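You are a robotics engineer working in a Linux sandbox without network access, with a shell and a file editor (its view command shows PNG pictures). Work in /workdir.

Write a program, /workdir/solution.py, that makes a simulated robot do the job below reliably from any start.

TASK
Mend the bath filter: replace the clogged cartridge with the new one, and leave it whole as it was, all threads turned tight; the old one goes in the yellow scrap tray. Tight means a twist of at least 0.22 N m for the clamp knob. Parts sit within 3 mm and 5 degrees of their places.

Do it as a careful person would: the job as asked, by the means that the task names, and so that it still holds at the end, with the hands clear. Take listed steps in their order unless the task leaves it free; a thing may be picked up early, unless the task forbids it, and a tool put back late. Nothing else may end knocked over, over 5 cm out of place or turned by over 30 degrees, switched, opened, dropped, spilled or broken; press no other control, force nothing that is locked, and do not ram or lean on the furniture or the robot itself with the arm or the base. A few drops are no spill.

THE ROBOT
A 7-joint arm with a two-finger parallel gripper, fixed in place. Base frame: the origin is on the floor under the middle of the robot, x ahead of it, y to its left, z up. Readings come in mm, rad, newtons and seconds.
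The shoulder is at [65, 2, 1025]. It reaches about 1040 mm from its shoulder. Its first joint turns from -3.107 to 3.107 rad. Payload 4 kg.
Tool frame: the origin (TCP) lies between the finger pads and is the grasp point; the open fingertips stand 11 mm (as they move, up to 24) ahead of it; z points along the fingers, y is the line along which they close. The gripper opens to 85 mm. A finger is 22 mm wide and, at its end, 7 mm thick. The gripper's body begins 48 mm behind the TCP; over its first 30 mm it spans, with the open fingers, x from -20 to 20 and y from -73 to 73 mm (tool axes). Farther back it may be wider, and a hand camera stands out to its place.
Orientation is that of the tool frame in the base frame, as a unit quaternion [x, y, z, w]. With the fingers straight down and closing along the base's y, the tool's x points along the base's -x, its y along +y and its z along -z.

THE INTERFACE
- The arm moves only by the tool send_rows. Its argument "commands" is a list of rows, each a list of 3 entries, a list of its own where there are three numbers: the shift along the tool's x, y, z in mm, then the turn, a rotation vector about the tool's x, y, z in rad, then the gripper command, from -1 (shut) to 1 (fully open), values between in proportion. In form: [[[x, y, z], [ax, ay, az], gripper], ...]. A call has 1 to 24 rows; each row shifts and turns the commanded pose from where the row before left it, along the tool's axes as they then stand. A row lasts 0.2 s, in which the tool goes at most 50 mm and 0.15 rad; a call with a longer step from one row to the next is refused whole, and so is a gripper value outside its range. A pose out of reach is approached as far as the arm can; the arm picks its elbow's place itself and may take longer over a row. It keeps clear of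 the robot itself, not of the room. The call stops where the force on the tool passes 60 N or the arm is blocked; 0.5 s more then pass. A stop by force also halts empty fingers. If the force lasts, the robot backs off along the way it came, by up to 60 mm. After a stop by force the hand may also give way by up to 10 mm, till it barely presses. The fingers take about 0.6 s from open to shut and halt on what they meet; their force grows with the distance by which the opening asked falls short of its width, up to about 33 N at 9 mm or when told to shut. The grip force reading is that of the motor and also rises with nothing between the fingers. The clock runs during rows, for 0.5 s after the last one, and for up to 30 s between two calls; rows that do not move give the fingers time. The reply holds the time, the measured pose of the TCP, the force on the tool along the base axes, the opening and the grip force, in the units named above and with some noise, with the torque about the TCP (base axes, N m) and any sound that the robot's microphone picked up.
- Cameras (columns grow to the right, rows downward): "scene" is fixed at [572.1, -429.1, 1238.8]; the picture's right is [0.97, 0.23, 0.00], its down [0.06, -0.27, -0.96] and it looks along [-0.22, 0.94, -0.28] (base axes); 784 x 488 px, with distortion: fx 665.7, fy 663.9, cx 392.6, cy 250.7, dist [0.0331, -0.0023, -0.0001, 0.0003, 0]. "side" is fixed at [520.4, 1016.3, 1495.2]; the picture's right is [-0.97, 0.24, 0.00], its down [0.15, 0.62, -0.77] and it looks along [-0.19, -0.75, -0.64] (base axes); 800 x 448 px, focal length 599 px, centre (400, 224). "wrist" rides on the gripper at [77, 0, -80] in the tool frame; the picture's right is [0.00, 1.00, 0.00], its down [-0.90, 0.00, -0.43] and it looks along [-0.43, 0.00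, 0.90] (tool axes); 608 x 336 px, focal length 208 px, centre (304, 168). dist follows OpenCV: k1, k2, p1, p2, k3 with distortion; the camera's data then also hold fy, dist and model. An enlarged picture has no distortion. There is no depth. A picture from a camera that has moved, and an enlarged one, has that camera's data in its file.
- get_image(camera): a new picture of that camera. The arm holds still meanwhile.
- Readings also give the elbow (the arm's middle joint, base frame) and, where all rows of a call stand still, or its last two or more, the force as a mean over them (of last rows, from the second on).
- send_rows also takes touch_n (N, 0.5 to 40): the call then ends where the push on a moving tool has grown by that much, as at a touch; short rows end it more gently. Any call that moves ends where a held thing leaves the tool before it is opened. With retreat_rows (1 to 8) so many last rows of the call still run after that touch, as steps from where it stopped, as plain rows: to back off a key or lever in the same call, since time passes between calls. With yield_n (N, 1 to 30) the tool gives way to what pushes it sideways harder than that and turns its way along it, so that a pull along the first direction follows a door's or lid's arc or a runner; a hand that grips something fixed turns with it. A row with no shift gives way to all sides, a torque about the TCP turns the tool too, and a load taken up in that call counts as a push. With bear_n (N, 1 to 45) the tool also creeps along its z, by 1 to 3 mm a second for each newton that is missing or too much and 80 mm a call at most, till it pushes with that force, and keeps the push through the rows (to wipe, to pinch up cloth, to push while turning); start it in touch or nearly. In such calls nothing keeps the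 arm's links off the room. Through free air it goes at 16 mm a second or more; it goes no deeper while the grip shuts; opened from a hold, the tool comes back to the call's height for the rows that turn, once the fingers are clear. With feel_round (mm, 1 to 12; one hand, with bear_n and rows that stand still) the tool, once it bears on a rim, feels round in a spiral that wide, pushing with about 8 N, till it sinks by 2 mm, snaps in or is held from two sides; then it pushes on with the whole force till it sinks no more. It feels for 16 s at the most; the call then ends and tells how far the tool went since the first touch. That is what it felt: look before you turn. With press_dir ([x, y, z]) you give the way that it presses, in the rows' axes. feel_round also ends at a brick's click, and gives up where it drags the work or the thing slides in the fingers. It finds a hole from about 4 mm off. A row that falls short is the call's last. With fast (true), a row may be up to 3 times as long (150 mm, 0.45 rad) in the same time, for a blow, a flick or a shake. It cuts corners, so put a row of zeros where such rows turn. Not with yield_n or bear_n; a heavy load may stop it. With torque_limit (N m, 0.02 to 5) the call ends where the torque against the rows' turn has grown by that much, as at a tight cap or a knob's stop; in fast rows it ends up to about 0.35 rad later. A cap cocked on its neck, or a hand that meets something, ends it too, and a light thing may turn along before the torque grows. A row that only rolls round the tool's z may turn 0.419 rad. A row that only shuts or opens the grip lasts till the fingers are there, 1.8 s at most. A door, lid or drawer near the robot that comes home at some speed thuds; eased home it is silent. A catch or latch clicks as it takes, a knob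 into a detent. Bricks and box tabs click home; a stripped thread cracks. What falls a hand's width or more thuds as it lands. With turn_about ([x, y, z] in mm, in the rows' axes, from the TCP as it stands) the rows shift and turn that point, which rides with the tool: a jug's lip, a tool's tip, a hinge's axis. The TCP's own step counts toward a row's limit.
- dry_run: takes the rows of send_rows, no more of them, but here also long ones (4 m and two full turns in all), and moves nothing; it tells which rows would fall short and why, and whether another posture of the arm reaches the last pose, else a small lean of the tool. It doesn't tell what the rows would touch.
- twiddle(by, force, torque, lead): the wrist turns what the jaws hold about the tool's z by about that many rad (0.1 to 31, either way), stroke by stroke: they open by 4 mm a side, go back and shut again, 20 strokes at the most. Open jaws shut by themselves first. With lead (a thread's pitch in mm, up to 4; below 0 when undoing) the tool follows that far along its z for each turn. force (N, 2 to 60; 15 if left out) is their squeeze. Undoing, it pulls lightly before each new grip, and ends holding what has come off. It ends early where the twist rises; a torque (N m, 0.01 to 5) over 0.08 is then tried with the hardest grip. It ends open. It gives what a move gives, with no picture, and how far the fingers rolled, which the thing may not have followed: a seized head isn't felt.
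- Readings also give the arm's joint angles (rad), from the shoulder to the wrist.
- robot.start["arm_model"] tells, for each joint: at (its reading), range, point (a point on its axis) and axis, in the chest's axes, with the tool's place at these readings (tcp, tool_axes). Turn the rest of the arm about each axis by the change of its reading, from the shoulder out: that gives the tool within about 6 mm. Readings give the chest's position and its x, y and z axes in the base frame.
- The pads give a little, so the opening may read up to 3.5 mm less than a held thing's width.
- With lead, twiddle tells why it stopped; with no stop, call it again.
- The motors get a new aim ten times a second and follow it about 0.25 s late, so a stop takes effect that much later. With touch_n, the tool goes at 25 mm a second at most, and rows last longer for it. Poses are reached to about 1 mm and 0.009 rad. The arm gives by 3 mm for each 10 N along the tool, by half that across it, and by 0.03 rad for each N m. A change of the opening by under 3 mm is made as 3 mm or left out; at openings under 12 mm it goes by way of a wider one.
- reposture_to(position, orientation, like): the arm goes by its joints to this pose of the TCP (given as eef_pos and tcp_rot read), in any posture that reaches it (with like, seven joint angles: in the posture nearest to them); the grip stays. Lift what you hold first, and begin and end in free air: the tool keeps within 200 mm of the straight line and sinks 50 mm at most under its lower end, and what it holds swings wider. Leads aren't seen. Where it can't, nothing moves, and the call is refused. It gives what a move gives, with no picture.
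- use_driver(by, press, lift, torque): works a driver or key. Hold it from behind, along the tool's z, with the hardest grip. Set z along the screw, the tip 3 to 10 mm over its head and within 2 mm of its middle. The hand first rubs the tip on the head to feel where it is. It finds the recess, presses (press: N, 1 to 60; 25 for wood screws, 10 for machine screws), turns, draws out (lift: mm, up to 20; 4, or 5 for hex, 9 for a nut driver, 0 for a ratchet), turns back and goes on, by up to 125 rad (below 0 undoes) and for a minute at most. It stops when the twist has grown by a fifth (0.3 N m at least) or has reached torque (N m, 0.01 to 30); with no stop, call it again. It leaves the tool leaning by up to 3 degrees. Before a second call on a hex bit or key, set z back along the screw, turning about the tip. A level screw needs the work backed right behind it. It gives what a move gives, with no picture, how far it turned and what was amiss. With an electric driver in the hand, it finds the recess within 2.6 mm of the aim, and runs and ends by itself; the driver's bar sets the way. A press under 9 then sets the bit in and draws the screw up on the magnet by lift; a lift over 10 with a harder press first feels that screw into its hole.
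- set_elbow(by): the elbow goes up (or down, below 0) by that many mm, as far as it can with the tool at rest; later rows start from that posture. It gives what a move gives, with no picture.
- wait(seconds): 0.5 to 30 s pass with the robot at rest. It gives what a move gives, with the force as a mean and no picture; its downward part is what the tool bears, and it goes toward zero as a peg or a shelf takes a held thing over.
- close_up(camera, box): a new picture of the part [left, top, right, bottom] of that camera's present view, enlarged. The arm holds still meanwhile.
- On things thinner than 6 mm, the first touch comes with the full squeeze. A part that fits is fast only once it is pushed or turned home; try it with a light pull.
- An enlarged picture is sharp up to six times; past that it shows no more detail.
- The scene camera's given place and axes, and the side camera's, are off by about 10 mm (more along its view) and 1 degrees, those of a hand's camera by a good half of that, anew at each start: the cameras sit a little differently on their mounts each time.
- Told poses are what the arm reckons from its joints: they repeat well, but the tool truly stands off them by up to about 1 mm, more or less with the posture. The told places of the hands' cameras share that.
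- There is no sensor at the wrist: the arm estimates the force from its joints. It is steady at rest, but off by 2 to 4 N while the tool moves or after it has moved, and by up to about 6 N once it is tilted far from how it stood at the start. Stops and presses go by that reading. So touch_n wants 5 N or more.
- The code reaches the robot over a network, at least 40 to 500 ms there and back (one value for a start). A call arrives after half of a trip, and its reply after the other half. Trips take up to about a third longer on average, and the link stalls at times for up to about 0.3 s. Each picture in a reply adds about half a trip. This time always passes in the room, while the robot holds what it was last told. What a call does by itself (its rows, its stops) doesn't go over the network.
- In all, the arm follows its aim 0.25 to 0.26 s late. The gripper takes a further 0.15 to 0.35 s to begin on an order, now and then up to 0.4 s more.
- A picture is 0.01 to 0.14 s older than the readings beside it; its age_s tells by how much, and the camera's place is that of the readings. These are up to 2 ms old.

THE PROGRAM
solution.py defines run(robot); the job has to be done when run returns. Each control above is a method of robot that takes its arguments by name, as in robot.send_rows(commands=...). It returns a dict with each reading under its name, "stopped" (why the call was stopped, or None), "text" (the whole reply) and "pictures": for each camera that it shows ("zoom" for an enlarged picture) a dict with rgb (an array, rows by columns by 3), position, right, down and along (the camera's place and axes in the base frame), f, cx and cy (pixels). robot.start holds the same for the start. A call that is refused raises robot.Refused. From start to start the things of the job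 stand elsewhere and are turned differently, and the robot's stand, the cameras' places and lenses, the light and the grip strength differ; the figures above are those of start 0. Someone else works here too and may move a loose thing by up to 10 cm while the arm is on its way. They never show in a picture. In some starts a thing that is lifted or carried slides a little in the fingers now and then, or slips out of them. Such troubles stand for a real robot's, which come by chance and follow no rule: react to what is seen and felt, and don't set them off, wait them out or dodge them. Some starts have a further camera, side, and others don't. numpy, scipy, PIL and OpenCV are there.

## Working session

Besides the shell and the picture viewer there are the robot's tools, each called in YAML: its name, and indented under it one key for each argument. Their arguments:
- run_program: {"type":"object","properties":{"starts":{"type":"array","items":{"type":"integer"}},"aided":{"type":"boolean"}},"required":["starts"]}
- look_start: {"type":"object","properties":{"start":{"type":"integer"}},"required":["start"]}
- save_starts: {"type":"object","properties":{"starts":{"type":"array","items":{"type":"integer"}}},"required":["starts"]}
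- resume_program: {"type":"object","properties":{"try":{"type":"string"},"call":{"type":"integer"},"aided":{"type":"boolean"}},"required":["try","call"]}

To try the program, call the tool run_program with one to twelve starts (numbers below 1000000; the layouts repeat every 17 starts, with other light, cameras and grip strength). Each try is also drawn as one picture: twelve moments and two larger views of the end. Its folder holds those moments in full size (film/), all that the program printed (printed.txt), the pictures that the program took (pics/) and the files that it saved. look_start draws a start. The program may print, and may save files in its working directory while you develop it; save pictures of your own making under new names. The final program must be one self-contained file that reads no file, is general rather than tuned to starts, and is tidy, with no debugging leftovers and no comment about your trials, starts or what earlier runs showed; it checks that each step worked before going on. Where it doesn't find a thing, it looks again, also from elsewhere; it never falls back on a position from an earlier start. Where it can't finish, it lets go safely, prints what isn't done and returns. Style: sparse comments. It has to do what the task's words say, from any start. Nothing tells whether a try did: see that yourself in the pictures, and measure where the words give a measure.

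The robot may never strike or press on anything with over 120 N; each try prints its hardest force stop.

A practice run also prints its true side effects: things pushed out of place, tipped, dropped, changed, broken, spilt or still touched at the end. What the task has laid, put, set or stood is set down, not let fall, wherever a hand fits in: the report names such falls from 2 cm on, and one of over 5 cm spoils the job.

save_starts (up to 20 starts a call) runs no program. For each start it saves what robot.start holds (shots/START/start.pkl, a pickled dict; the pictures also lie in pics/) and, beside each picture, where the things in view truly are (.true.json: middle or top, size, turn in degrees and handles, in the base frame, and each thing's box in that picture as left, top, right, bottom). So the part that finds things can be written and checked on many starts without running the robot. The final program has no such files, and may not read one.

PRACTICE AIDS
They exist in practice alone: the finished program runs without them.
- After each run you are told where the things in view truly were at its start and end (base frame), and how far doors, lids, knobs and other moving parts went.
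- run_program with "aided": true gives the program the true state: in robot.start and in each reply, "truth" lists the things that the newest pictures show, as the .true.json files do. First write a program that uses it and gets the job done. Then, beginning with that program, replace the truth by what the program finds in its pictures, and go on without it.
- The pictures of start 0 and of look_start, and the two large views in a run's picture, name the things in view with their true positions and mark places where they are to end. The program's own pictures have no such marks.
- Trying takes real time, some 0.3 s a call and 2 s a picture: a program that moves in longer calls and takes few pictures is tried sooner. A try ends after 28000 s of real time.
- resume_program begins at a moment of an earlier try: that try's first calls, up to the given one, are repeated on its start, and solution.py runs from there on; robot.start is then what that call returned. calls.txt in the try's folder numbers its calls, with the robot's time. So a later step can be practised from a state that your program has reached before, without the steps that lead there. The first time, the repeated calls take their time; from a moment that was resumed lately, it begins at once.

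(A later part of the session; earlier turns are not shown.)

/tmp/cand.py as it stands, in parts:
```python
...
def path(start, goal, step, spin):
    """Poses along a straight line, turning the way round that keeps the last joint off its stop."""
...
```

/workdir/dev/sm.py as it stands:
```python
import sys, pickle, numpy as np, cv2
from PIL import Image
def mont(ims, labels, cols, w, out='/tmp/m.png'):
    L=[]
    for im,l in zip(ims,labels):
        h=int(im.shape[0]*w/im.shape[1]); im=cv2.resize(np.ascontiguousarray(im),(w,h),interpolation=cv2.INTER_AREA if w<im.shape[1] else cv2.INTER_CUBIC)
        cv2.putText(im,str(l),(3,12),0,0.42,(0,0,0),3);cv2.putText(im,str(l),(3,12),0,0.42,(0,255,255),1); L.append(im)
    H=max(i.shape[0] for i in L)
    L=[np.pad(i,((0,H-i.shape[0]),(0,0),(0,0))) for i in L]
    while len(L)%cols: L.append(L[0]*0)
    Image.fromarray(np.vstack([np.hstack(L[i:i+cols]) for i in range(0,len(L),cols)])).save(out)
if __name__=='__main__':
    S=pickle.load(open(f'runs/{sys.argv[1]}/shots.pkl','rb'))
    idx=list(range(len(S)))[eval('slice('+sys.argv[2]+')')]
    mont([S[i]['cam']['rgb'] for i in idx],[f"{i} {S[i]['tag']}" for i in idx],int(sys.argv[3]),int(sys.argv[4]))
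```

```bash
cd /workdir; for s in 15 403; do echo "=== $s"; L=runs/037_start$s/log.txt; n=$(grep -n "PRINT DROP filter bowl" $L | head -1 | cut -d: -f1); sed -n "$n,$((n+75))p" $L | grep -v "send\|repo" | cut -c1-170; done
```

```text
=== 15
PRINT DROP filter bowl [411.0, 432.0, 1094.0]
 !! carry test drop
 !! bring_to_stud test drop
 !! fit test drop
PRINT Mishap: test drop.
recover filter bowl
locate filter bowl [410.6, 431.5, 1093.8]
   #524 pic139 {'camera': 'wrist'}
   #525 pic140 {'camera': 'wrist', 'box': [233, 40, 404, 135]}
 -> spot filter bowl P[550.0, 536.3, 804.2]/89.3 ERR [86.7, 65.9, -0.7] tilt 90 yaw -53.0 m0.71c0.84 m0.00c0.81 m0.00c0.77
fit filter bowl
take filter bowl
approach filter bowl
   #527 dry every row is in reach
   #530 pic141 {'camera': 'wrist', 'box': [143, 64, 463, 241]}
 -> inspect filter bowl None  m0.00c0.81 m0.00c0.77 m0.00c0.82
 !! approach the filter bowl is not where it was
 !! take the filter bowl is not where it was
 !! fit the filter bowl is not where it was
PRINT Mishap: the filter bowl is not where it was.
recover filter bowl
locate filter bowl [550.01, 536.26, 804.16]
   #537 pic142 {'camera': 'wrist'}
   #538 pic143 {'camera': 'wrist', 'box': [215, 109, 382, 201]}
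 -> spot filter bowl P[567.2, 549.2, 798.8]/90.7 ERR [-1.0, -1.1, -4.4] tilt 90 yaw -53.0 m0.00c0.88 m0.00c0.75 m0.00c0.79
fit filter bowl
take filter bowl
approach filter bowl
 !! approach the hand has no room for the filter bowl
 !! take the hand has no room for the filter bowl
 !! fit the hand has no room for the filter bowl
PRINT Mishap: the hand has no room for the filter bowl.
recover filter bowl
locate filter bowl [567.24, 549.17, 798.83]
   #545 pic144 {'camera': 'wrist'}
   #546 pic145 {'camera': 'wrist', 'box': [214, 109, 381, 202]}
 -> spot filter bowl P[553.1, 538.4, 795.3]/94.7 ERR [89.4, 68.3, -3.3] tilt 90 yaw -53.0 m0.52c0.99 m0.53c0.95 m0.70c0.95
fit filter bowl
take filter bowl
approach filter bowl
   #548 dry every row is in reach
   #551 pic146 {'camera': 'wrist', 'box': [144, 92, 461, 267]}
 -> inspect filter bowl None  m0.53c0.95 m0.70c0.95 m0.00c0.83
 !! approach the filter bowl is not where it was
 !! take the filter bowl is not where it was
 !! fit the filter bowl is not where it was
PRINT Mishap: the filter bowl is not where it was.
recover filter bowl
locate filter bowl [553.1, 538.42, 795.28]
=== 403
PRINT DROP filter bowl [384.0, 463.0, 1094.0]
 !! carry test drop
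 !! bring_to_stud test drop
 !! fit test drop
PRINT Mishap: test drop.
recover filter bowl
locate filter bowl [383.7, 463.2, 1093.8]
   #342 pic88 {'camera': 'wrist'}
   #343 pic89 {'camera': 'wrist', 'box': [263, 40, 442, 139]}
 -> spot filter bowl P[570.3, 516.9, 803.2]/89.6 ERR [100.6, 38.6, -1.3] tilt 90 yaw -72.0 m0.00c0.75 m0.00c0.73 m0.00c0.85
fit filter bowl
take filter bowl
approach filter bowl
   #345 dry every row is in reach
   #348 pic90 {'camera': 'wrist', 'box': [127, 57, 477, 250]}
 -> inspect filter bowl None  m0.00c0.73 m0.00c0.85 m0.00c0.73
 !! approach the filter bowl is not where it was
 !! take the filter bowl is not where it was
 !! fit the filter bowl is not where it was
PRINT Mishap: the filter bowl is not where it was.
recover filter bowl
locate filter bowl [570.3, 516.88, 803.16]
   #355 pic91 {'camera': 'wrist'}
   #356 pic92 {'camera': 'wrist', 'box': [205, 103, 380, 200]}
 -> spot filter bowl P[590.5, 524.2, 797.9]/91.8 ERR [-2.5, -1.0, -4.0] tilt 90 yaw -72.0 m0.00c0.85 m0.00c0.86 m0.00c0.77
fit filter bowl
take filter bowl
approach filter bowl
 !! approach the hand has no room for the filter bowl
 !! take the hand has no room for the filter bowl
 !! fit the hand has no room for the filter bowl
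PRINT Mishap: the hand has no room for the filter bowl.
recover filter bowl
locate filter bowl [590.54, 524.17, 797.9]
   #361 pic93 {'camera': 'wrist'}
   #362 pic94 {'camera': 'wrist', 'box': [201, 103, 376, 200]}
 -> spot filter bowl P[590.8, 524.3, 797.6]/91.5 ERR [-2.2, -0.8, -4.6] tilt 90 yaw -72.0 m0.00c0.87 m0.00c0.73 m0.00c0.83
fit filter bowl
take filter bowl
approach filter bowl
 !! approach the hand has no room for the filter bowl
 !! take the hand has no room for the filter bowl
 !! fit the hand has no room for the filter bowl
PRINT Mishap: the hand has no room for the filter bowl.
recover filter bowl
locate filter bowl [590.79, 524.28, 797.64]
   #366 pic95 {'camera': 'wrist'}
   #367 pic96 {'camera': 'wrist', 'box': [201, 103, 376, 200]}
 -> spot filter bowl P[573.1, 517.4, 796.5]/90.8 ERR [103.0, 40.2, -6.6] tilt 90 yaw -72.0 m0.00c0.87 m0.00c0.74 m0.00c0.83
fit filter bowl
take filter bowl
approach filter bowl
   #369 dry would fall short: row 3, 4, 5, 6 (row 3: joint 4 at its end (1 is at the shoulder); short by 25.0 mm and 0.401 rad; another posture of the arm reaches
```

```bash
cd /workdir; cat > dev/pp.py <<'EOF'
import sys,glob,numpy as np
sys.path.insert(0,'/workdir/dev')
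from sm import mont
from PIL import Image
ims=[];labs=[]
for a in sys.argv[3:]:
    d,idx=a.split(':')
    fs=[f for f in sorted(glob.glob(f'/workdir/runs/{d}/pics/*.png')) if not f.split('/')[-1].startswith('000')]
    for i in map(int,idx.split(',')):
        ims.append(np.array(Image.open(fs[i-1]).convert('RGB'))); labs.append(f'{d} pic{i}')
mont(ims,labs,int(sys.argv[1]),int(sys.argv[2]))
EOF
for s in 7 14 401; do echo == $s; grep -B3 -m1 "approach the hand has no room" runs/037_start$s/log.txt | cut -c1-150;  grep -B8 -m1 "approach the hand has no room" runs/037_start$s/log.txt | grep "pic\|spot" | cut -c1-150; grep TRAY runs/037_start$s/log.txt | cut -c1-150; done; L=runs/037_start4/log.txt; n=$(grep -n "PRINT DROP filter bowl" $L | head -1 | cut -d: -f1); sed -n "$n,$((n+48))p" $L | cut -c1-170
```

```text
== 7
take clamp knob
approach clamp knob
   #175 send 1  t 246.5 [360.9, 523.9, 1131.8] F [-0.2, 0.4, 1.0] -0.16 o 63.4 0.1 j [1.0, 0.4, -0.0, 1.1, 0.0, 1.3, -0.0] 
 !! approach the hand has no room for the clamp knob
   #173 pic38 {'camera': 'wrist'}
   #174 pic39 {'camera': 'wrist', 'box': [279, 133, 380, 189]}
 -> spot clamp knob P[420.7, 522.8, 788.3]/0.0 ERR [-0.3, 0.8, -1.7] tilt 0 yaw -73.0 m0.82c1.00 m0.78c1.00 m0.80c1.00
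TRAY P[448.5, 511.0, 761.8]/0.0 {'name': 'yellow scrap tray', 'centre': [451.0, 509.0, 777.0], 'size': [150.0, 140.0, 35.0], 'yaw': -53.0, 'tilt': 0, 
== 14
take clamp knob
approach clamp knob
   #174 send 1  t 278.9 [335.6, 518.2, 1130.4] F [-2.5, -0.2, -0.7] -0.14 o 63.2 0.2 j [1.1, 0.4, -0.0, 1.1, 0.0, 1.2, -0.0] 
 !! approach the hand has no room for the clamp knob
   #172 pic40 {'camera': 'wrist'}
   #173 pic41 {'camera': 'wrist', 'box': [275, 97, 377, 153]}
 -> spot clamp knob P[423.0, 573.8, 760.0]/168.4 ERR [1.4, -1.2, -4.3] tilt 180 yaw 63.0 m0.46c0.64 m0.37c0.65 m0.00c0.19
TRAY P[358.5, 561.4, 760.0]/0.0 {'name': 'yellow scrap tray', 'centre': [362.0, 562.0, 777.0], 'size': [150.0, 140.0, 35.0], 'yaw': -39.0, 'tilt': 0, 
== 401
take clamp knob
approach clamp knob
   #427 send 1  t 694.7 [473.0, 433.2, 1131.9] F [0.3, -0.7, 2.2] 0.01 o 63.1 0.0 j [0.8, 0.4, -0.0, 1.1, 0.0, 1.3, -0.0] 
 !! approach the hand has no room for the clamp knob
   #425 pic117 {'camera': 'wrist'}
   #426 pic118 {'camera': 'wrist', 'box': [250, 108, 351, 164]}
 -> spot clamp knob P[532.6, 481.2, 819.0]/88.2 ERR [1.8, 2.0, 1.6] tilt 90 yaw -79.0 m0.68c0.99 m0.56c1.00 m0.64c1.00
TRAY P[294.7, 530.5, 762.0]/0.0 {'name': 'yellow scrap tray', 'centre': [295.0, 528.0, 777.0], 'size': [150.0, 140.0, 35.0], 'yaw': -61.0, 'tilt': 0, 
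PRINT DROP filter bowl [565.0, 383.0, 1096.0]
 !! carry test drop
 !! bring_to_stud test drop
 !! fit test drop
PRINT Mishap: test drop.
recover filter bowl
   #417 send 1  t 491.3 [564.7, 382.6, 1096.6] F [1.0, 0.8, -0.2] -0.08 o 57.6 0.1 j [0.7, 0.8, 0.1, 0.6, -0.1, 1.7, 0.0] 
locate filter bowl [564.7, 382.6, 1096.6]
   #418 send 2  t 492.6 [532.2, 359.1, 1131.2] F [0.4, 1.3, -0.3] 0.03 o 57.6 0.0 j [0.7, 0.4, 0.1, 1.1, -0.1, 1.3, 0.0] 
   #419 send 1  t 493.4 [533.4, 357.6, 1130.8] F [0.2, 0.7, 0.0] 0.01 o 57.6 0.0 j [0.7, 0.4, 0.1, 1.1, -0.1, 1.2, 0.1] 
   #420 repo 0 {'position': [532.8789308689327, 358.36326013351163, 1130.9372846529163]} t 494.4 [533.1, 358.5, 1130.9] F [1.0, 0.7, 0.2] -0.01 o 57.6 0.0 j [0.7, 0.4, 0.
   #421 send 1  t 495.5 [533.1, 358.4, 1130.8] F [0.9, 0.7, 0.3] 0.02 o 85.2 0.0 j [0.7, 0.4, 0.1, 1.1, -0.0, 1.2, 0.0] 
   #422 pic109 {'camera': 'wrist'}
   #423 pic110 {'camera': 'wrist', 'box': [172, 84, 400, 210]}
 -> spot filter bowl P[553.9, 415.6, 950.1]/16.6 ERR [-1.3, 2.7, -2.1] tilt 18 yaw -45.0 m0.00c1.00 m0.00c0.97 m0.00c0.98
fit filter bowl
take filter bowl
approach filter bowl
   #424 send 1  t 504.4 [533.1, 358.4, 1130.8] F [0.9, 0.7, 0.3] 0.0 o 57.2 0.1 j [0.7, 0.4, 0.1, 1.1, -0.0, 1.2, 0.0] 
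   #425 dry every row is in reach
   #426 send 8  t 506.9 [553.5, 415.4, 1022.9] F [1.3, 1.2, -0.5] 0.11 o 57.2 0.0 j [0.8, 1.0, -0.0, 0.4, 0.2, 1.8, 0.9] 
   #427 send 1 {'touch_n': 12} t 507.7 [553.1, 416.2, 1023.3] F [1.1, 1.6, -0.2] -0.04 o 57.2 0.0 j [0.8, 0.9, -0.0, 0.4, 0.2, 1.8, 0.9] 
   #428 pic111 {'camera': 'wrist', 'box': [155, 69, 443, 228]}
 -> inspect filter bowl P[554.1, 414.9, 951.9]/17.8 ERR [-0.7, 0.7, 0.0] tilt 18 yaw -45.0 m0.00c0.97 m0.00c0.98 m0.81c1.00
   #429 send 1  t 508.6 [553.7, 415.3, 1024.3] F [0.6, 1.5, -0.2] -0.11 o 57.2 0.0 j [0.8, 1.0, -0.0, 0.4, 0.2, 1.8, 0.9] 
   #430 send 1  t 509.4 [553.4, 415.4, 1024.9] F [0.7, 1.0, 0.4] -0.1 o 57.2 0.1 j [0.8, 1.0, -0.0, 0.4, 0.2, 1.8, 0.9] 
   #431 pic112 {'camera': 'wrist', 'box': [155, 69, 443, 229]}
 -> inspect filter bowl P[553.8, 414.6, 951.4]/17.8 ERR [-0.9, 0.4, -0.5] tilt 18 yaw -45.0 m0.00c0.98 m0.81c1.00 m0.80c1.00
   #432 send 4 {'touch_n': 8} t 512.6 [552.9, 414.2, 960.3] F [1.2, 0.7, -0.1] 0.17 o 57.2 0.1 j [0.8, 0.9, -0.0, 0.7, 0.2, 1.6, 0.8] 
   #433 pic113 {'camera': 'wrist', 'box': [115, 80, 494, 290]}
 -> inspect filter bowl P[553.9, 415.1, 952.3]/17.8 ERR [-1.0, 0.9, 0.5] tilt 18 yaw -45.0 m0.81c1.00 m0.80c1.00 m0.82c1.00
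   #434 send 1  t 513.6 [552.5, 415.4, 961.0] F [0.7, 0.2, -0.3] 0.15 o 57.2 0.1 j [0.8, 0.9, -0.0, 0.7, 0.2, 1.6, 0.8] 
   #435 send 1  t 514.3 [553.6, 415.9, 961.1] F [0.0, 0.5, -0.7] 0.16 o 57.2 0.0 j [0.8, 0.9, -0.0, 0.7, 0.2, 1.6, 0.8] 
   #436 send 1  t 516.2 [553.5, 416.0, 961.2] F [0.2, 0.6, -0.7] 0.13 o 36.8 41.3 j [0.8, 0.9, -0.0, 0.7, 0.2, 1.6, 0.8] 
lift filter bowl
   #437 pic114 {'camera': 'wrist', 'box': [115, 82, 493, 291]}
 -> check_hold filter bowl P[554.2, 415.2, 952.6]/17.8 ERR [-0.7, 1.0, 0.8] tilt 18 yaw -45.0 m0.82c1.00 m0.82c1.00 m0.00c0.92
   #438 send 2  t 517.4 [554.0, 415.7, 986.8] F [0.9, 0.8, -2.1] -0.19 o 36.8 41.6 j [0.8, 0.9, -0.0, 0.6, 0.2, 1.7, 0.9] 
secure
   #439 pic115 {'camera': 'wrist', 'box': [115, 82, 494, 291]}
 -> check_hold filter bowl P[554.8, 415.3, 977.7]/17.8 ERR [-0.1, 1.1, 0.8] tilt 18 yaw -45.0 m0.81c1.00 m0.81c1.00 m0.00c0.98
park
carry ([681.23, 246.79, 760.94] [681.23, 186.79, 760.94] [625.23, 214.79, 760.94]) 35 (P[0.0, 0.0, 132.0]/0.0)
 !! carry the hand has no room for the filter bowl
 !! park the hand has no room for the filter bowl
 !! take the hand has no room for the filter bowl
 !! fit the hand has no room for the filter bowl
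PRINT Mishap: the hand has no room for the filter bowl.
recover filter bowl
```

```bash
cd /workdir; ls; wc -l src/*.py; cat build.sh; cat src/d_job.py
```

```text
build.sh
dev
ls_starts.py
pics
runs
shots
solution.py
src
start0
  418 src/a_vision.py
  155 src/b_bench.py
  162 src/c_arm.py
  596 src/d_job.py
 1331 total
#!/bin/bash
cd /workdir
cat src/a_vision.py src/b_bench.py src/c_arm.py src/d_job.py "$@" > solution.py && python -c "import ast;ast.parse(open('solution.py').read())" && wc -l solution.py


# ---------------------------------------------------------------- the job

PITCH = 1.25
FLAT = np.pi / 12       # the knob is gripped this far round from a lobe, and from there every 30 degrees
ANY_TILT = tuple(np.arange(0.3, 3, 0.3))


def station(point):
    """A pose from which the wrist camera overlooks the bench round the point."""
    azimuth = bearing(point)
    out = np.clip(apart(point, SHOULDER) - 40, 400, 650)
    return within_reach(Pose(SHOULDER * [1, 1, 0] + out * heading(azimuth) + (point[2] + 370) * UP, aim(azimuth, 0.36)))


def grasp(part, spin, lean):
    """The tool's pose in the part's frame, with the pads on the part's axis."""
    R = aim(spin, lean)
    return Pose(-(part.grip - 4 * abs(np.sin(lean))) * UP - (fingertip(part.width) - 8) * R[:, 2], R)


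def opening_for(part):
    return min(1.5 * part.width, 85)


def hand_round(part):
    return np.vstack([hand_points(opening_for(part)), hand_points(part.width)])


def rests(part, hold):
    """Poses over the origin in which the held part can be let go, the most upright first."""
    tool, hand = hold.inverse(), hand_round(part)
    hinge = unit(tool.R[:, 1] * [1, 1, 0])
    for tilt in part.rests:
        turns = [turn(side * tilt * hinge) for side in (1, -1)]
        R = min(turns, key=lambda R: R[2] @ tool.axis)
        pose = Pose(part.height / 2 * R[:, 2] * [1, 1, 0] + part.rise(tilt) * UP, R)
        if (pose @ tool).at(hand)[:, 2].min() > 2:
            yield pose


def upright(pose):
    return Pose(pose.p, swing(pose.axis, UP) @ pose.R)


class Job:
    def __init__(self, robot):
        self.arm, self.bench = Arm(robot), None
        self.held = None                      # the part in the fingers
        self.hold = self.first_hold = None    # its pose in the tool's frame, now and when it was gripped
        self.blocked = []                     # grasps that came to nothing
        self.troubles = Mishap, robot.Refused

    # ------------------------------------------------------------ finding things

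    def sight_knob(self, camera, near=None):
        """The knob on the filter, as this camera sees it, and the close-up that shows it."""
        wide = self.arm.look(camera)
        for guess in red_patches(wide):
            if has_blue_under(wide, guess) if near is None else np.linalg.norm(guess - near) < 100:
                view = self.arm.look(camera, wide.box(guess, 34))
                for top in red_patches(view):
                    pose, merit = verified(KNOB, Pose(top), view, (100, 0.01))
                    if merit > 0.6 and apart(pose.p, SHOULDER) < 900:
                        return pose, view
        return None, None

    def find_filter(self):
        arm = self.arm
        level = max(arm.pose.p[2], 1130) - 370
        for azimuth in (None, 0.2, 0.8, 1.4, -0.4, -1.0):
            if azimuth is not None:
                arm.reposture(station(SHOULDER * [1, 1, 0] + 500 * heading(azimuth) + level * UP))
            for camera in arm.cameras:
                knob, _ = self.sight_knob(camera)
                if knob:
                    arm.reposture(station(np.r_[knob.p[:2], max(knob.p[2] - KNOB_TOP, level - 30)]))
                    knob, _ = self.sight_knob('wrist', knob.p)
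                if knob:
                    return knob
        raise Mishap('the filter is nowhere to be seen')

    def calibrate(self):
        """Views of the knob from all round give both its place and how the wrist camera sits."""
        knob = self.find_filter()
        self.arm.balance_colours()
        views, tops = [], []
        for lean, roll, height in ((0.4, 0, 110), (0, 0, 60), (0, 2, 35), (0, -2, 35), (0, 0, 35)):
            self.arm.move(within_reach(Pose(knob.p + height * UP, aim(bearing(knob.p), lean, roll))))
            seen, view = self.sight_knob('wrist', knob.p)
            if not seen:
                raise Mishap('the knob was lost from sight')
            views.append(view)
            tops.append(seen.p)
            A = np.block([[np.eye(3), -v.told.R] for v in views] + [[np.zeros((3, 3)), 0.15 * np.eye(3)]])
            knob = Pose(np.linalg.lstsq(A, np.r_[np.ravel(tops), 0, 0, 0], rcond=None)[0][:3], seen.R)
        knob, share, mount = refine(KNOB, upright(knob), views, (20, 0.003), (12, 10, 8, 5, 3, 1.5, 1, 1), True)
        if share < 0.8:
            raise Mishap('the views of the knob disagree')
        self.arm.mount, self.bench = mount, Bench(knob.p - KNOB_TOP * UP)

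    def survey(self):
        bench, trays = self.bench, []
        across = heading(bearing(bench.foot) + np.pi / 2)
        for side in (0, 230, -230):
            self.travel(station(bench.foot + side * across))
            view = self.arm.look()
            bench.note(view)
            trays.append(bench.find_tray(view, bench.foot, 550))
        bench.tray = max(trays, key=lambda found: found[1])[0]
        if not bench.tray:
            self.locate_tray(bench.foot, 550)
        self.locate(NEW, bench.foot, 450)
        bench.clear_away(NEW)

    def inspect(self, part, guess):
        """The part's exact pose if it is still about where it was, else None."""
        view = self.arm.close_up(part.middle(guess), part.height / 2 + 20)
        pose, merit = verified(part, guess, view, (10, 0.03))
        return pose if merit else None

    def spot(self, part, near, radius, tilts):
        bench, reach = self.bench, part.height / 2 + 20
        floors = bench.z + np.array(FLOORS[part])
        guess, _ = search(part, self.arm.look(), near, radius, floors, tilts, bench.bears)
        if not guess:
            return None
        view = self.arm.close_up(part.middle(guess), reach + 10)
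        pose, merit = search(part, view, part.middle(guess), reach, floors, part.rests, bench.bears)
        if merit < 0.65:
            leaning, better = search(part, view, part.middle(guess), reach, floors, ANY_TILT, bench.bears)
            if better > max(merit + 0.15, 0.5) and abs(leaning.axis[2]) < 0.98:
                return leaning
        return upright(pose) if pose and pose.tilt < 0.15 else pose

    def look_round(self, near):
        """Go to one station after another, giving the place that each overlooks."""
        near = np.r_[near[:2], self.bench.z]
        for place in [near] + [near + 200 * heading(bearing(near) + a) for a in (1.6, -1.6, 3.1, 0)]:
            self.travel(station(place))
            if not self.held:
                self.arm.grip(85)
            yield place

    def locate(self, part, near, radius=300):
        for tilts in (part.rests, part.rests + ANY_TILT):
            for place in self.look_round(near):
                pose = self.spot(part, place, radius, tilts)
                if pose:
                    return self.bench.record(part, pose)
        raise Mishap(f'the {part.name} is nowhere to be seen')

    def locate_tray(self, near, radius=200):
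        for _ in self.look_round(near):
            tray, _ = self.bench.find_tray(self.arm.look(), near, radius)
            if tray:
                self.bench.tray = tray
                return
        raise Mishap('the scrap tray is nowhere to be seen')

    # ------------------------------------------------------------ getting about

    def gap(self, tools, body, relief):
        points = np.concatenate([tool.at(body) for tool in tools])
        return np.min(points[:, 2] - self.bench.lookup(relief, points))

    def route(self, goal):
        """Up, across and down to the goal, no higher than it takes; None if there is no way."""
        start, body, over_all = self.arm.pose, hand_points(self.arm.opening), self.bench.z + STUD_TOP + 20
        if self.held:
            body, over_all = np.vstack([body, self.hold.at(self.held.hull())]), over_all + self.held.height
        relief = np.maximum(grown(self.bench.relief(self.held), 20), self.bench.z + 25)
        needs = [min(self.gap([end], body, relief) - 1, 10) for end in (start, goal)]
        for z in min(max(start.p[2], goal.p[2]), over_all) + np.arange(0, 300, 15):
            a, b = (within_reach(end.shifted(max(z - end.p[2], 0) * UP)) for end in (start, goal))
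            legs = (start, a, needs[0]), (a, b, 10), (b, goal, needs[1])
            if all(self.gap(path(p, q, 15, 0.2), body, relief) >= need for p, q, need in legs):
                return [a, b, goal]

    def travel(self, goal):
        """Go to a goal high over the bench, and take up the usual posture there."""
        with suppress(Mishap):
            self.arm.move(*self.route(goal) or [])
        if self.arm.pose.p[2] < self.bench.z + 280:
            raise Mishap('there is no clear way up')
        self.arm.reposture(goal)

    def follow(self, way, force=12):
        """Go along the way, its last leg gently."""
        self.arm.move(*way[:-1])
        if self.arm.touch(way[-1], force):
            raise Mishap('something is in the way')

    def plan(self, part, tools, rise, clutters=(45,)):
        """The first of these tool poses that is clear and within reach, and the way to a point above it."""
        hand = hand_round(part)
        for clutter in clutters:
            relief = grown(self.bench.relief(part, clutter), 7)
            for tool in tools:
                over = tool.shifted(rise * UP)
                if excess(over) < 0 and abs(roll_of(tool)) < 2.7 and self.gap([tool], hand, relief) > 1.5:
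                    way = self.route(over)
                    if way and self.arm.can_follow([*way, tool]):
                        return tool, way
        raise Mishap(f'the hand has no room for the {part.name}')

    # ------------------------------------------------------------ picking up

    def upright_grasps(self, part, pose, roll):
        first = FLAT if part is KNOB else bearing(pose.p) - yaw_of(pose.R)
        over_stud = Pose(self.bench.foot + (STUD_TOP + part.height + 15) * UP)
        for lean in np.arange(0, 0.8, 0.06):
            if excess(over_stud @ grasp(part, bearing(over_stud.p), lean)) < (0 if part is KNOB else -5):
                for spin in first + np.arange(12) * np.pi / 6:
                    tool = self.off_floor(part, pose, spin, lean)
                    if tool:
                        yield abs(roll_of(tool) - roll) + (30 if part is KNOB else 4) * lean, tool

    def toppled_grasps(self, part, pose):
        """Grasps that share the turn to a more upright rest between picking up and setting down."""
        skyward = np.arctan2(pose.R[2, 1], pose.R[2, 0])
        spins = skyward + np.array([0, np.pi]) if 0.8 < pose.tilt < 2.85 else FLAT + np.arange(12) * np.pi / 6
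        for spin in spins:
            for lean in np.linspace(-1, 1, 63) * (np.pi if part is KNOB else 1.6):
                tool = self.off_floor(part, pose, spin, lean)
                rest = tool and next(rests(part, tool.inverse() @ pose), None)
                if rest:
                    last = rest @ pose.inverse() @ tool
                    leaning = (np.pi - tool.tilt) ** 2 + (np.pi - last.tilt) ** 2
                    yield 3 * rest.tilt + leaning + 0.1 * abs(roll_of(tool)), tool

    def off_floor(self, part, pose, spin, lean):
        """The grasp, raised a little if the fingers would touch what the part rests on; None if that won't do."""
        tool = pose @ grasp(part, spin, lean)
        floor = max(self.bench.z, pose.p[2] - part.rise(pose.tilt))
        lack = floor + 2.5 - tool.at(hand_round(part))[:, 2].min()
        if lack < 8 and not any(tool.is_near(other, 15, 0.35) for other in self.blocked):
            return tool.shifted(max(lack, 0) * UP)

    def grasps(self, part, pose, roll):
        """Tool poses that hold the part, the handiest first, and last those from which something hides it."""
        if pose.tilt < 0.15:
            rated = self.upright_grasps(part, pose, roll)
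        else:
            ends = [pose] + [part.reversed(pose)] * part.reversible
            rated = [entry for end in ends for entry in self.toppled_grasps(part, end)]
        relief = grown(self.bench.relief(part, 0), 8)

        def hidden(tool):
            sight = np.linspace(tool.at(self.arm.eye.p) + 40 * UP, part.middle(pose), 30)[:24]
            return np.any(sight[:, 2] < self.bench.lookup(relief, sight))

        return [tool for _, tool in sorted(rated, key=lambda entry: (hidden(entry[1]), entry[0]))]

    def approach(self, part, roll=0.0):
        """Bring the open fingers round the part, making sure on the way that it is still there."""
        arm, pose = self.arm, self.bench.poses[part]
        arm.grip(opening_for(part))
        rise = 32 if pose.tilt < 0.15 else part.radius + 45
        tool, way = self.plan(part, self.grasps(part, pose, roll), rise, (45, 20, 0))
        self.follow(way)
        for height, descend in ((rise, False), (0, True), (0, False)):
            seen = self.inspect(part, pose)
            if not seen or np.linalg.norm(seen.p - pose.p) > (12 if height else 5):
                self.blocked.append(tool)
                raise Mishap(f'the {part.name} is not where it was')
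            tool, pose = tool.shifted(seen.p - pose.p), seen
            self.bench.record(part, pose)
            if not descend:
                arm.settle(tool.shifted(height * UP))
            elif arm.touch(tool, 8):
                self.blocked.append(tool)
                raise Mishap(f'the fingers met something by the {part.name}')

    def holds(self, part):
        return abs(self.arm.opening - part.width) < 6 and self.arm.reading['gripper_force'] > 5

    def shut_on(self, part):
        self.arm.grip(0)
        if not self.holds(part):
            raise Mishap(f'the fingers missed the {part.name}')

    def raise_clear(self):
        pose = self.arm.pose @ self.hold
        rise = self.bench.z + STUD_TOP + 12 + self.held.height - pose.p[2] if self.bench.on_stud(pose) else 25
        self.arm.move(self.arm.pose.shifted(max(rise, 0) * UP), step=15)

    def lift(self, part):
        pose = self.bench.poses[part]
        if part.reversible and np.linalg.norm(pose.p - self.arm.pose.p) > part.height / 2:
            pose = self.bench.poses[part] = part.reversed(pose)
        self.held, self.hold = part, self.arm.pose.inverse() @ pose
        self.check_hold()
        self.first_hold = self.hold
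        self.raise_clear()
        self.secure()

    def secure(self):
        """Put the part back if it has slid so far that it may fall."""
        part, origin = self.held, self.bench.poses[self.held]
        self.check_hold()
        if np.linalg.norm(self.hold.p - self.first_hold.p) > part.grip - 1 and apart(origin.p, self.arm.pose.p) < 60:
            if self.bench.on_stud(origin):
                self.lower_over_stud(origin, 0)
                self.release()
            else:
                self.set_down(origin)
            raise Mishap(f'the {part.name} slid in the fingers')

    def check_hold(self):
        """See how the part now sits in the fingers; returns its pose."""
        part, guess = self.held, self.arm.pose @ self.hold
        if not self.holds(part):
            raise Mishap(f'the {part.name} slipped out')
        view = self.arm.close_up(part.middle(guess), part.height / 2 + 20)
        fits = [verified(part, guess.shifted(-slide * UP), view, (8, 0.08)) for slide in (0, 6, 12)]
        pose, merit = max(fits, key=lambda fit: fit[1])
        if merit:
            self.hold = self.arm.pose.inverse() @ pose
        return self.arm.pose @ self.hold

    def take(self, part):
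        """Get the part into a grip that is fit for the job, standing it up first if need be."""
        for _ in range(6):
            if not self.held:
                self.approach(part)
                self.shut_on(part)
                self.lift(part)
            lean = np.pi - self.hold.tilt
            if self.bench.poses[part].tilt < 0.15 and (part is not KNOB or lean < 0.12):
                return
            self.park()
            self.travel(station(self.bench.foot))
        raise Mishap(f'there is no good grip on the {part.name}')

    # ------------------------------------------------------------ putting down

    def carry(self, spots, rise, poses=None, roll=0.0):
        """Carry the held part to above the first spot that will do, and return the pose that it is to have there."""
        part, held, tools = self.held, self.hold.inverse(), []
        for pose in poses or [Pose(part.height * UP)]:
            for spot in spots:
                first = roll - roll_of(pose.shifted(spot) @ held)
                tools += [Pose(spot, turn((first + extra) * UP)) @ pose @ held
                          for extra in sorted(np.arange(-2.5, 2.6, 0.5), key=abs)]
        tool, way = self.plan(part, tools, rise)
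        goal = tool @ self.hold
        if way[0].p[2] > self.arm.pose.p[2] + 20:
            self.arm.move(way.pop(0))
            self.secure()
        self.follow(way)
        return goal

    def tool_for(self, goal, height):
        now = self.arm.pose @ self.hold
        return Pose(goal.p + height * UP, swing(now.axis, goal.axis) @ now.R) @ self.hold.inverse()

    def line_up(self, goal, height):
        """Lower the held part to that height over the goal, correcting for how it sits in the fingers."""
        self.arm.settle(self.tool_for(goal, self.check_hold().p[2] - goal.p[2]))
        if (self.arm.pose @ self.hold).p[2] - goal.p[2] > height + 4:
            self.follow([self.tool_for(goal, height)], 8)
            self.check_hold()
            self.arm.settle(self.tool_for(goal, height))

    def touch_down(self, goal, allowed):
        """Lower the held part till it bears; True if that is at the goal's height."""
        for _ in range(2):
            self.arm.touch(self.tool_for(goal, -6), 6)
            if self.check_hold().p[2] - goal.p[2] < allowed:
                return True
            if self.arm.reading['force'][2] > 4:
                break
        return False

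    def release(self):
        part = self.held
        self.bench.poses[part] = self.arm.pose @ self.hold
        self.held = None
        self.open_and_withdraw(part)

    def open_and_withdraw(self, part):
        self.arm.grip(opening_for(part))
        self.arm.move(within_reach(self.arm.pose.shifted(40 * UP)), step=20)
        pose = self.inspect(part, self.bench.poses[part])
        if not pose:
            raise Mishap(f'the {part.name} did not stay put')
        self.bench.record(part, pose)

    def set_down(self, goal):
        self.line_up(goal, 12)
        if not self.touch_down(goal, 5):
            raise Mishap(f'something is in the way of the {self.held.name}')
        self.release()

    def park(self):
        part = self.held
        self.set_down(self.carry(list(self.bench.free_spots(part)), 35, list(rests(part, self.hold))))

    def lower_over_stud(self, goal, short):
        """Lower the held part from above the stud till it is at most that far short of the goal."""
        self.line_up(goal, 26)
        if not self.touch_down(goal, short + 3.5):
            self.arm.send([[STILL, STILL, -1]] * 2, bear_n=8, feel_round=5, press_dir=(-self.arm.pose.R[2]).tolist())
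            if self.check_hold().p[2] - goal.p[2] > short + 3.5:
                raise Mishap(f'the {self.held.name} did not go home')

    def bring_to_stud(self, roll=0.0, short=0.0):
        above = self.carry([self.bench.foot + (STUD_TOP + 15) * UP], 0, roll=roll)
        self.lower_over_stud(Pose(self.bench.seat(self.held).p, above.R), short)

    def put_aside(self, part):
        self.take(part)
        self.park()

    def fit(self, part):
        self.take(part)
        self.bring_to_stud()
        self.release()
        if not self.bench.is_seated(part):
            raise Mishap(f'the {part.name} does not sit right')

    def is_scrapped(self, part):
        bench = self.bench
        if self.held or bench.on_stud(bench.poses[part]):
            return False
        self.locate_tray(bench.tray.p)
        if not self.inspect(part, bench.poses[part]):
            self.locate(part, bench.poses[part].p)
        return bench.in_tray(part)

    def scrap(self, part):
        bench = self.bench
        for _ in range(3):
            if self.is_scrapped(part):
                return
            self.take(part)
            goal = self.carry([bench.tray.p + 4 * UP], TRAY_TOP + 25)
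            tray, _ = bench.find_tray(self.arm.look(), bench.tray.p, 150)
            if not tray or apart(tray.p, bench.tray.p) > 20:
                self.locate_tray(bench.tray.p)
                goal = self.carry([bench.tray.p + 4 * UP], TRAY_TOP + 25)
            self.set_down(goal)
        raise Mishap(f'the {part.name} is not in the tray')

    # ------------------------------------------------------------ the knob's thread

    def knob_is_on(self):
        return not self.held and self.bench.on_stud(self.bench.poses[KNOB])

    def seize_knob(self, roll):
        """Roll back round the knob and grip two of its flats; gives its height over its seat."""
        arm = self.arm
        arm.grip(opening_for(KNOB) - 6)
        for angle in (roll, 0):
            arm.roll(roll_of(arm.pose) - angle)
            knob = self.inspect(KNOB, self.bench.poses[KNOB])
            if knob:
                break
        if not knob or not self.bench.on_stud(knob):
            raise Mishap('the knob is not on the stud')
        knob = upright(knob)
        self.bench.record(KNOB, knob)
        spin = bearing(knob.p) + roll - yaw_of(knob.R)
        arm.settle(knob @ grasp(KNOB, spin - wrap(spin - FLAT, np.pi / 6), 0))
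        self.shut_on(KNOB)
        return knob.p[2] - self.bench.seat(KNOB).p[2]

    def knob_is_free(self):
        """A light pull, which is undone if the thread holds."""
        z = self.arm.pose.p[2]
        self.arm.shift(-5)
        if self.arm.pose.p[2] - z > 3 and self.arm.reading['force'][2] > -4:
            return True
        self.arm.shift(5)
        return False

    def undo_knob(self):
        self.approach(KNOB, -np.pi / 2)
        for _ in range(30):
            risen = self.seize_knob(-np.pi / 2)
            self.arm.roll(-np.pi)
            self.arm.shift(-PITCH / 2)
            if risen > 3 and self.knob_is_free():
                self.bench.poses[KNOB] = self.bench.poses[KNOB].shifted(5 * UP)
                return self.lift(KNOB)
        raise Mishap('the knob does not come off')

    def start_thread(self):
        arm = self.arm
        self.bring_to_stud(roll=2, short=6.5)
        for _ in range(3):
            stud = arm.pose.inverse() @ upright(arm.pose @ self.hold)
            arm.roll(roll_of(arm.pose) + 2, 0.14, stud, bear_n=6)
            arm.shift(-2.5)
            if not self.knob_is_free():
                self.bench.poses[KNOB], self.held = self.check_hold(), None
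                return
            arm.roll(-4, 0.14, stud)
            self.touch_down(self.bench.seat(KNOB), 10)
        raise Mishap('the thread does not take')

    def run_down(self):
        for _ in range(30):
            proud = self.seize_knob(np.pi / 2)
            if self.arm.roll(np.pi, 0.4 if proud > 2 else 0.06, torque_limit=0.45) and proud < 2:
                return
        raise Mishap('the knob does not go home')

    def turn_tight(self):
        """Turn on in small steps; True once the twist has stayed high, or the knob lags behind the pads' full grip."""
        arm, hard_steps = self.arm, 0
        self.seize_knob(1.0)
        gripped = arm.pose.inverse() @ self.bench.poses[KNOB]
        for _ in range(20):
            arm.roll(0.09, 0.035)
            hard_steps += arm.reading['wrist_torque'][2] > 0.35
            expected = arm.pose @ gripped
            knob = self.inspect(KNOB, expected) or expected
            if hard_steps == 4 or wrap(yaw_of(knob.R @ expected.R.T), np.pi / 3) > 0.13:
                self.bench.poses[KNOB] = knob
                return True
        return False

    def remove_knob(self, knob):
        if self.knob_is_on():
            self.undo_knob()
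        self.put_aside(knob)

    def refit_knob(self, knob):
        if self.knob_is_on():
            self.approach(knob, np.pi / 2)
        else:
            self.take(knob)
            self.start_thread()
        self.run_down()
        if not any(self.turn_tight() for _ in range(3)):
            raise Mishap('the knob still turns freely')
        self.open_and_withdraw(knob)
        if not self.bench.is_seated(knob):
            raise Mishap('the knob does not sit right')

    # ------------------------------------------------------------ the whole

    def recover(self, part):
        """After a mishap: get clear, and find the part again unless it is still in the fingers."""
        if self.held and self.holds(self.held):
            self.bench.avoid(self.arm.pose.p)
            return self.raise_clear()
        lost, self.held = self.held, None
        self.arm.grip(opening_for(part))
        self.locate(part, self.arm.pose.p if lost else self.bench.poses[part].p)

    def persist(self, step, *parts):
        """Try a step again and again; True once it is done."""
        for tries in range(10):
            try:
                if tries and parts:
                    self.recover(*parts)
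                step(*parts)
                return True
            except self.troubles as mishap:
                print(f'Mishap: {mishap}.')
        return False

    def stand_back(self):
        """Set down whatever is still held, and take the hand out of the way."""
        arm = self.arm
        with suppress(*self.troubles):
            if self.held:
                self.park()
        with suppress(*self.troubles):
            if self.held and self.holds(self.held):
                arm.touch(arm.pose.shifted((self.bench.z - arm.pose.p[2]) * UP), 6)
            self.held = None
            arm.grip(max(arm.opening + 15, 60))
            self.travel(station(self.bench.foot))


def run(robot):
    job = Job(robot)
    steps = [('finding the filter', job.calibrate),
             ('finding the tray and the new cartridge', job.survey),
             ('taking the knob off', job.remove_knob, KNOB),
             ('taking the bowl off', job.put_aside, BOWL),
             ('scrapping the clogged cartridge', job.scrap, OLD),
             ('fitting the new cartridge', job.fit, NEW),
             ('fitting the bowl', job.fit, BOWL),
             ('screwing the knob on tight', job.refit_knob, KNOB),
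             ('checking the scrap tray', job.scrap, OLD)]
    while steps and job.persist(*steps[0][1:]):
        steps.pop(0)
    if job.bench:
        job.stand_back()
    print('Not done: ' + ', '.join(step[0] for step in steps) if steps else 'The filter is mended.')
```

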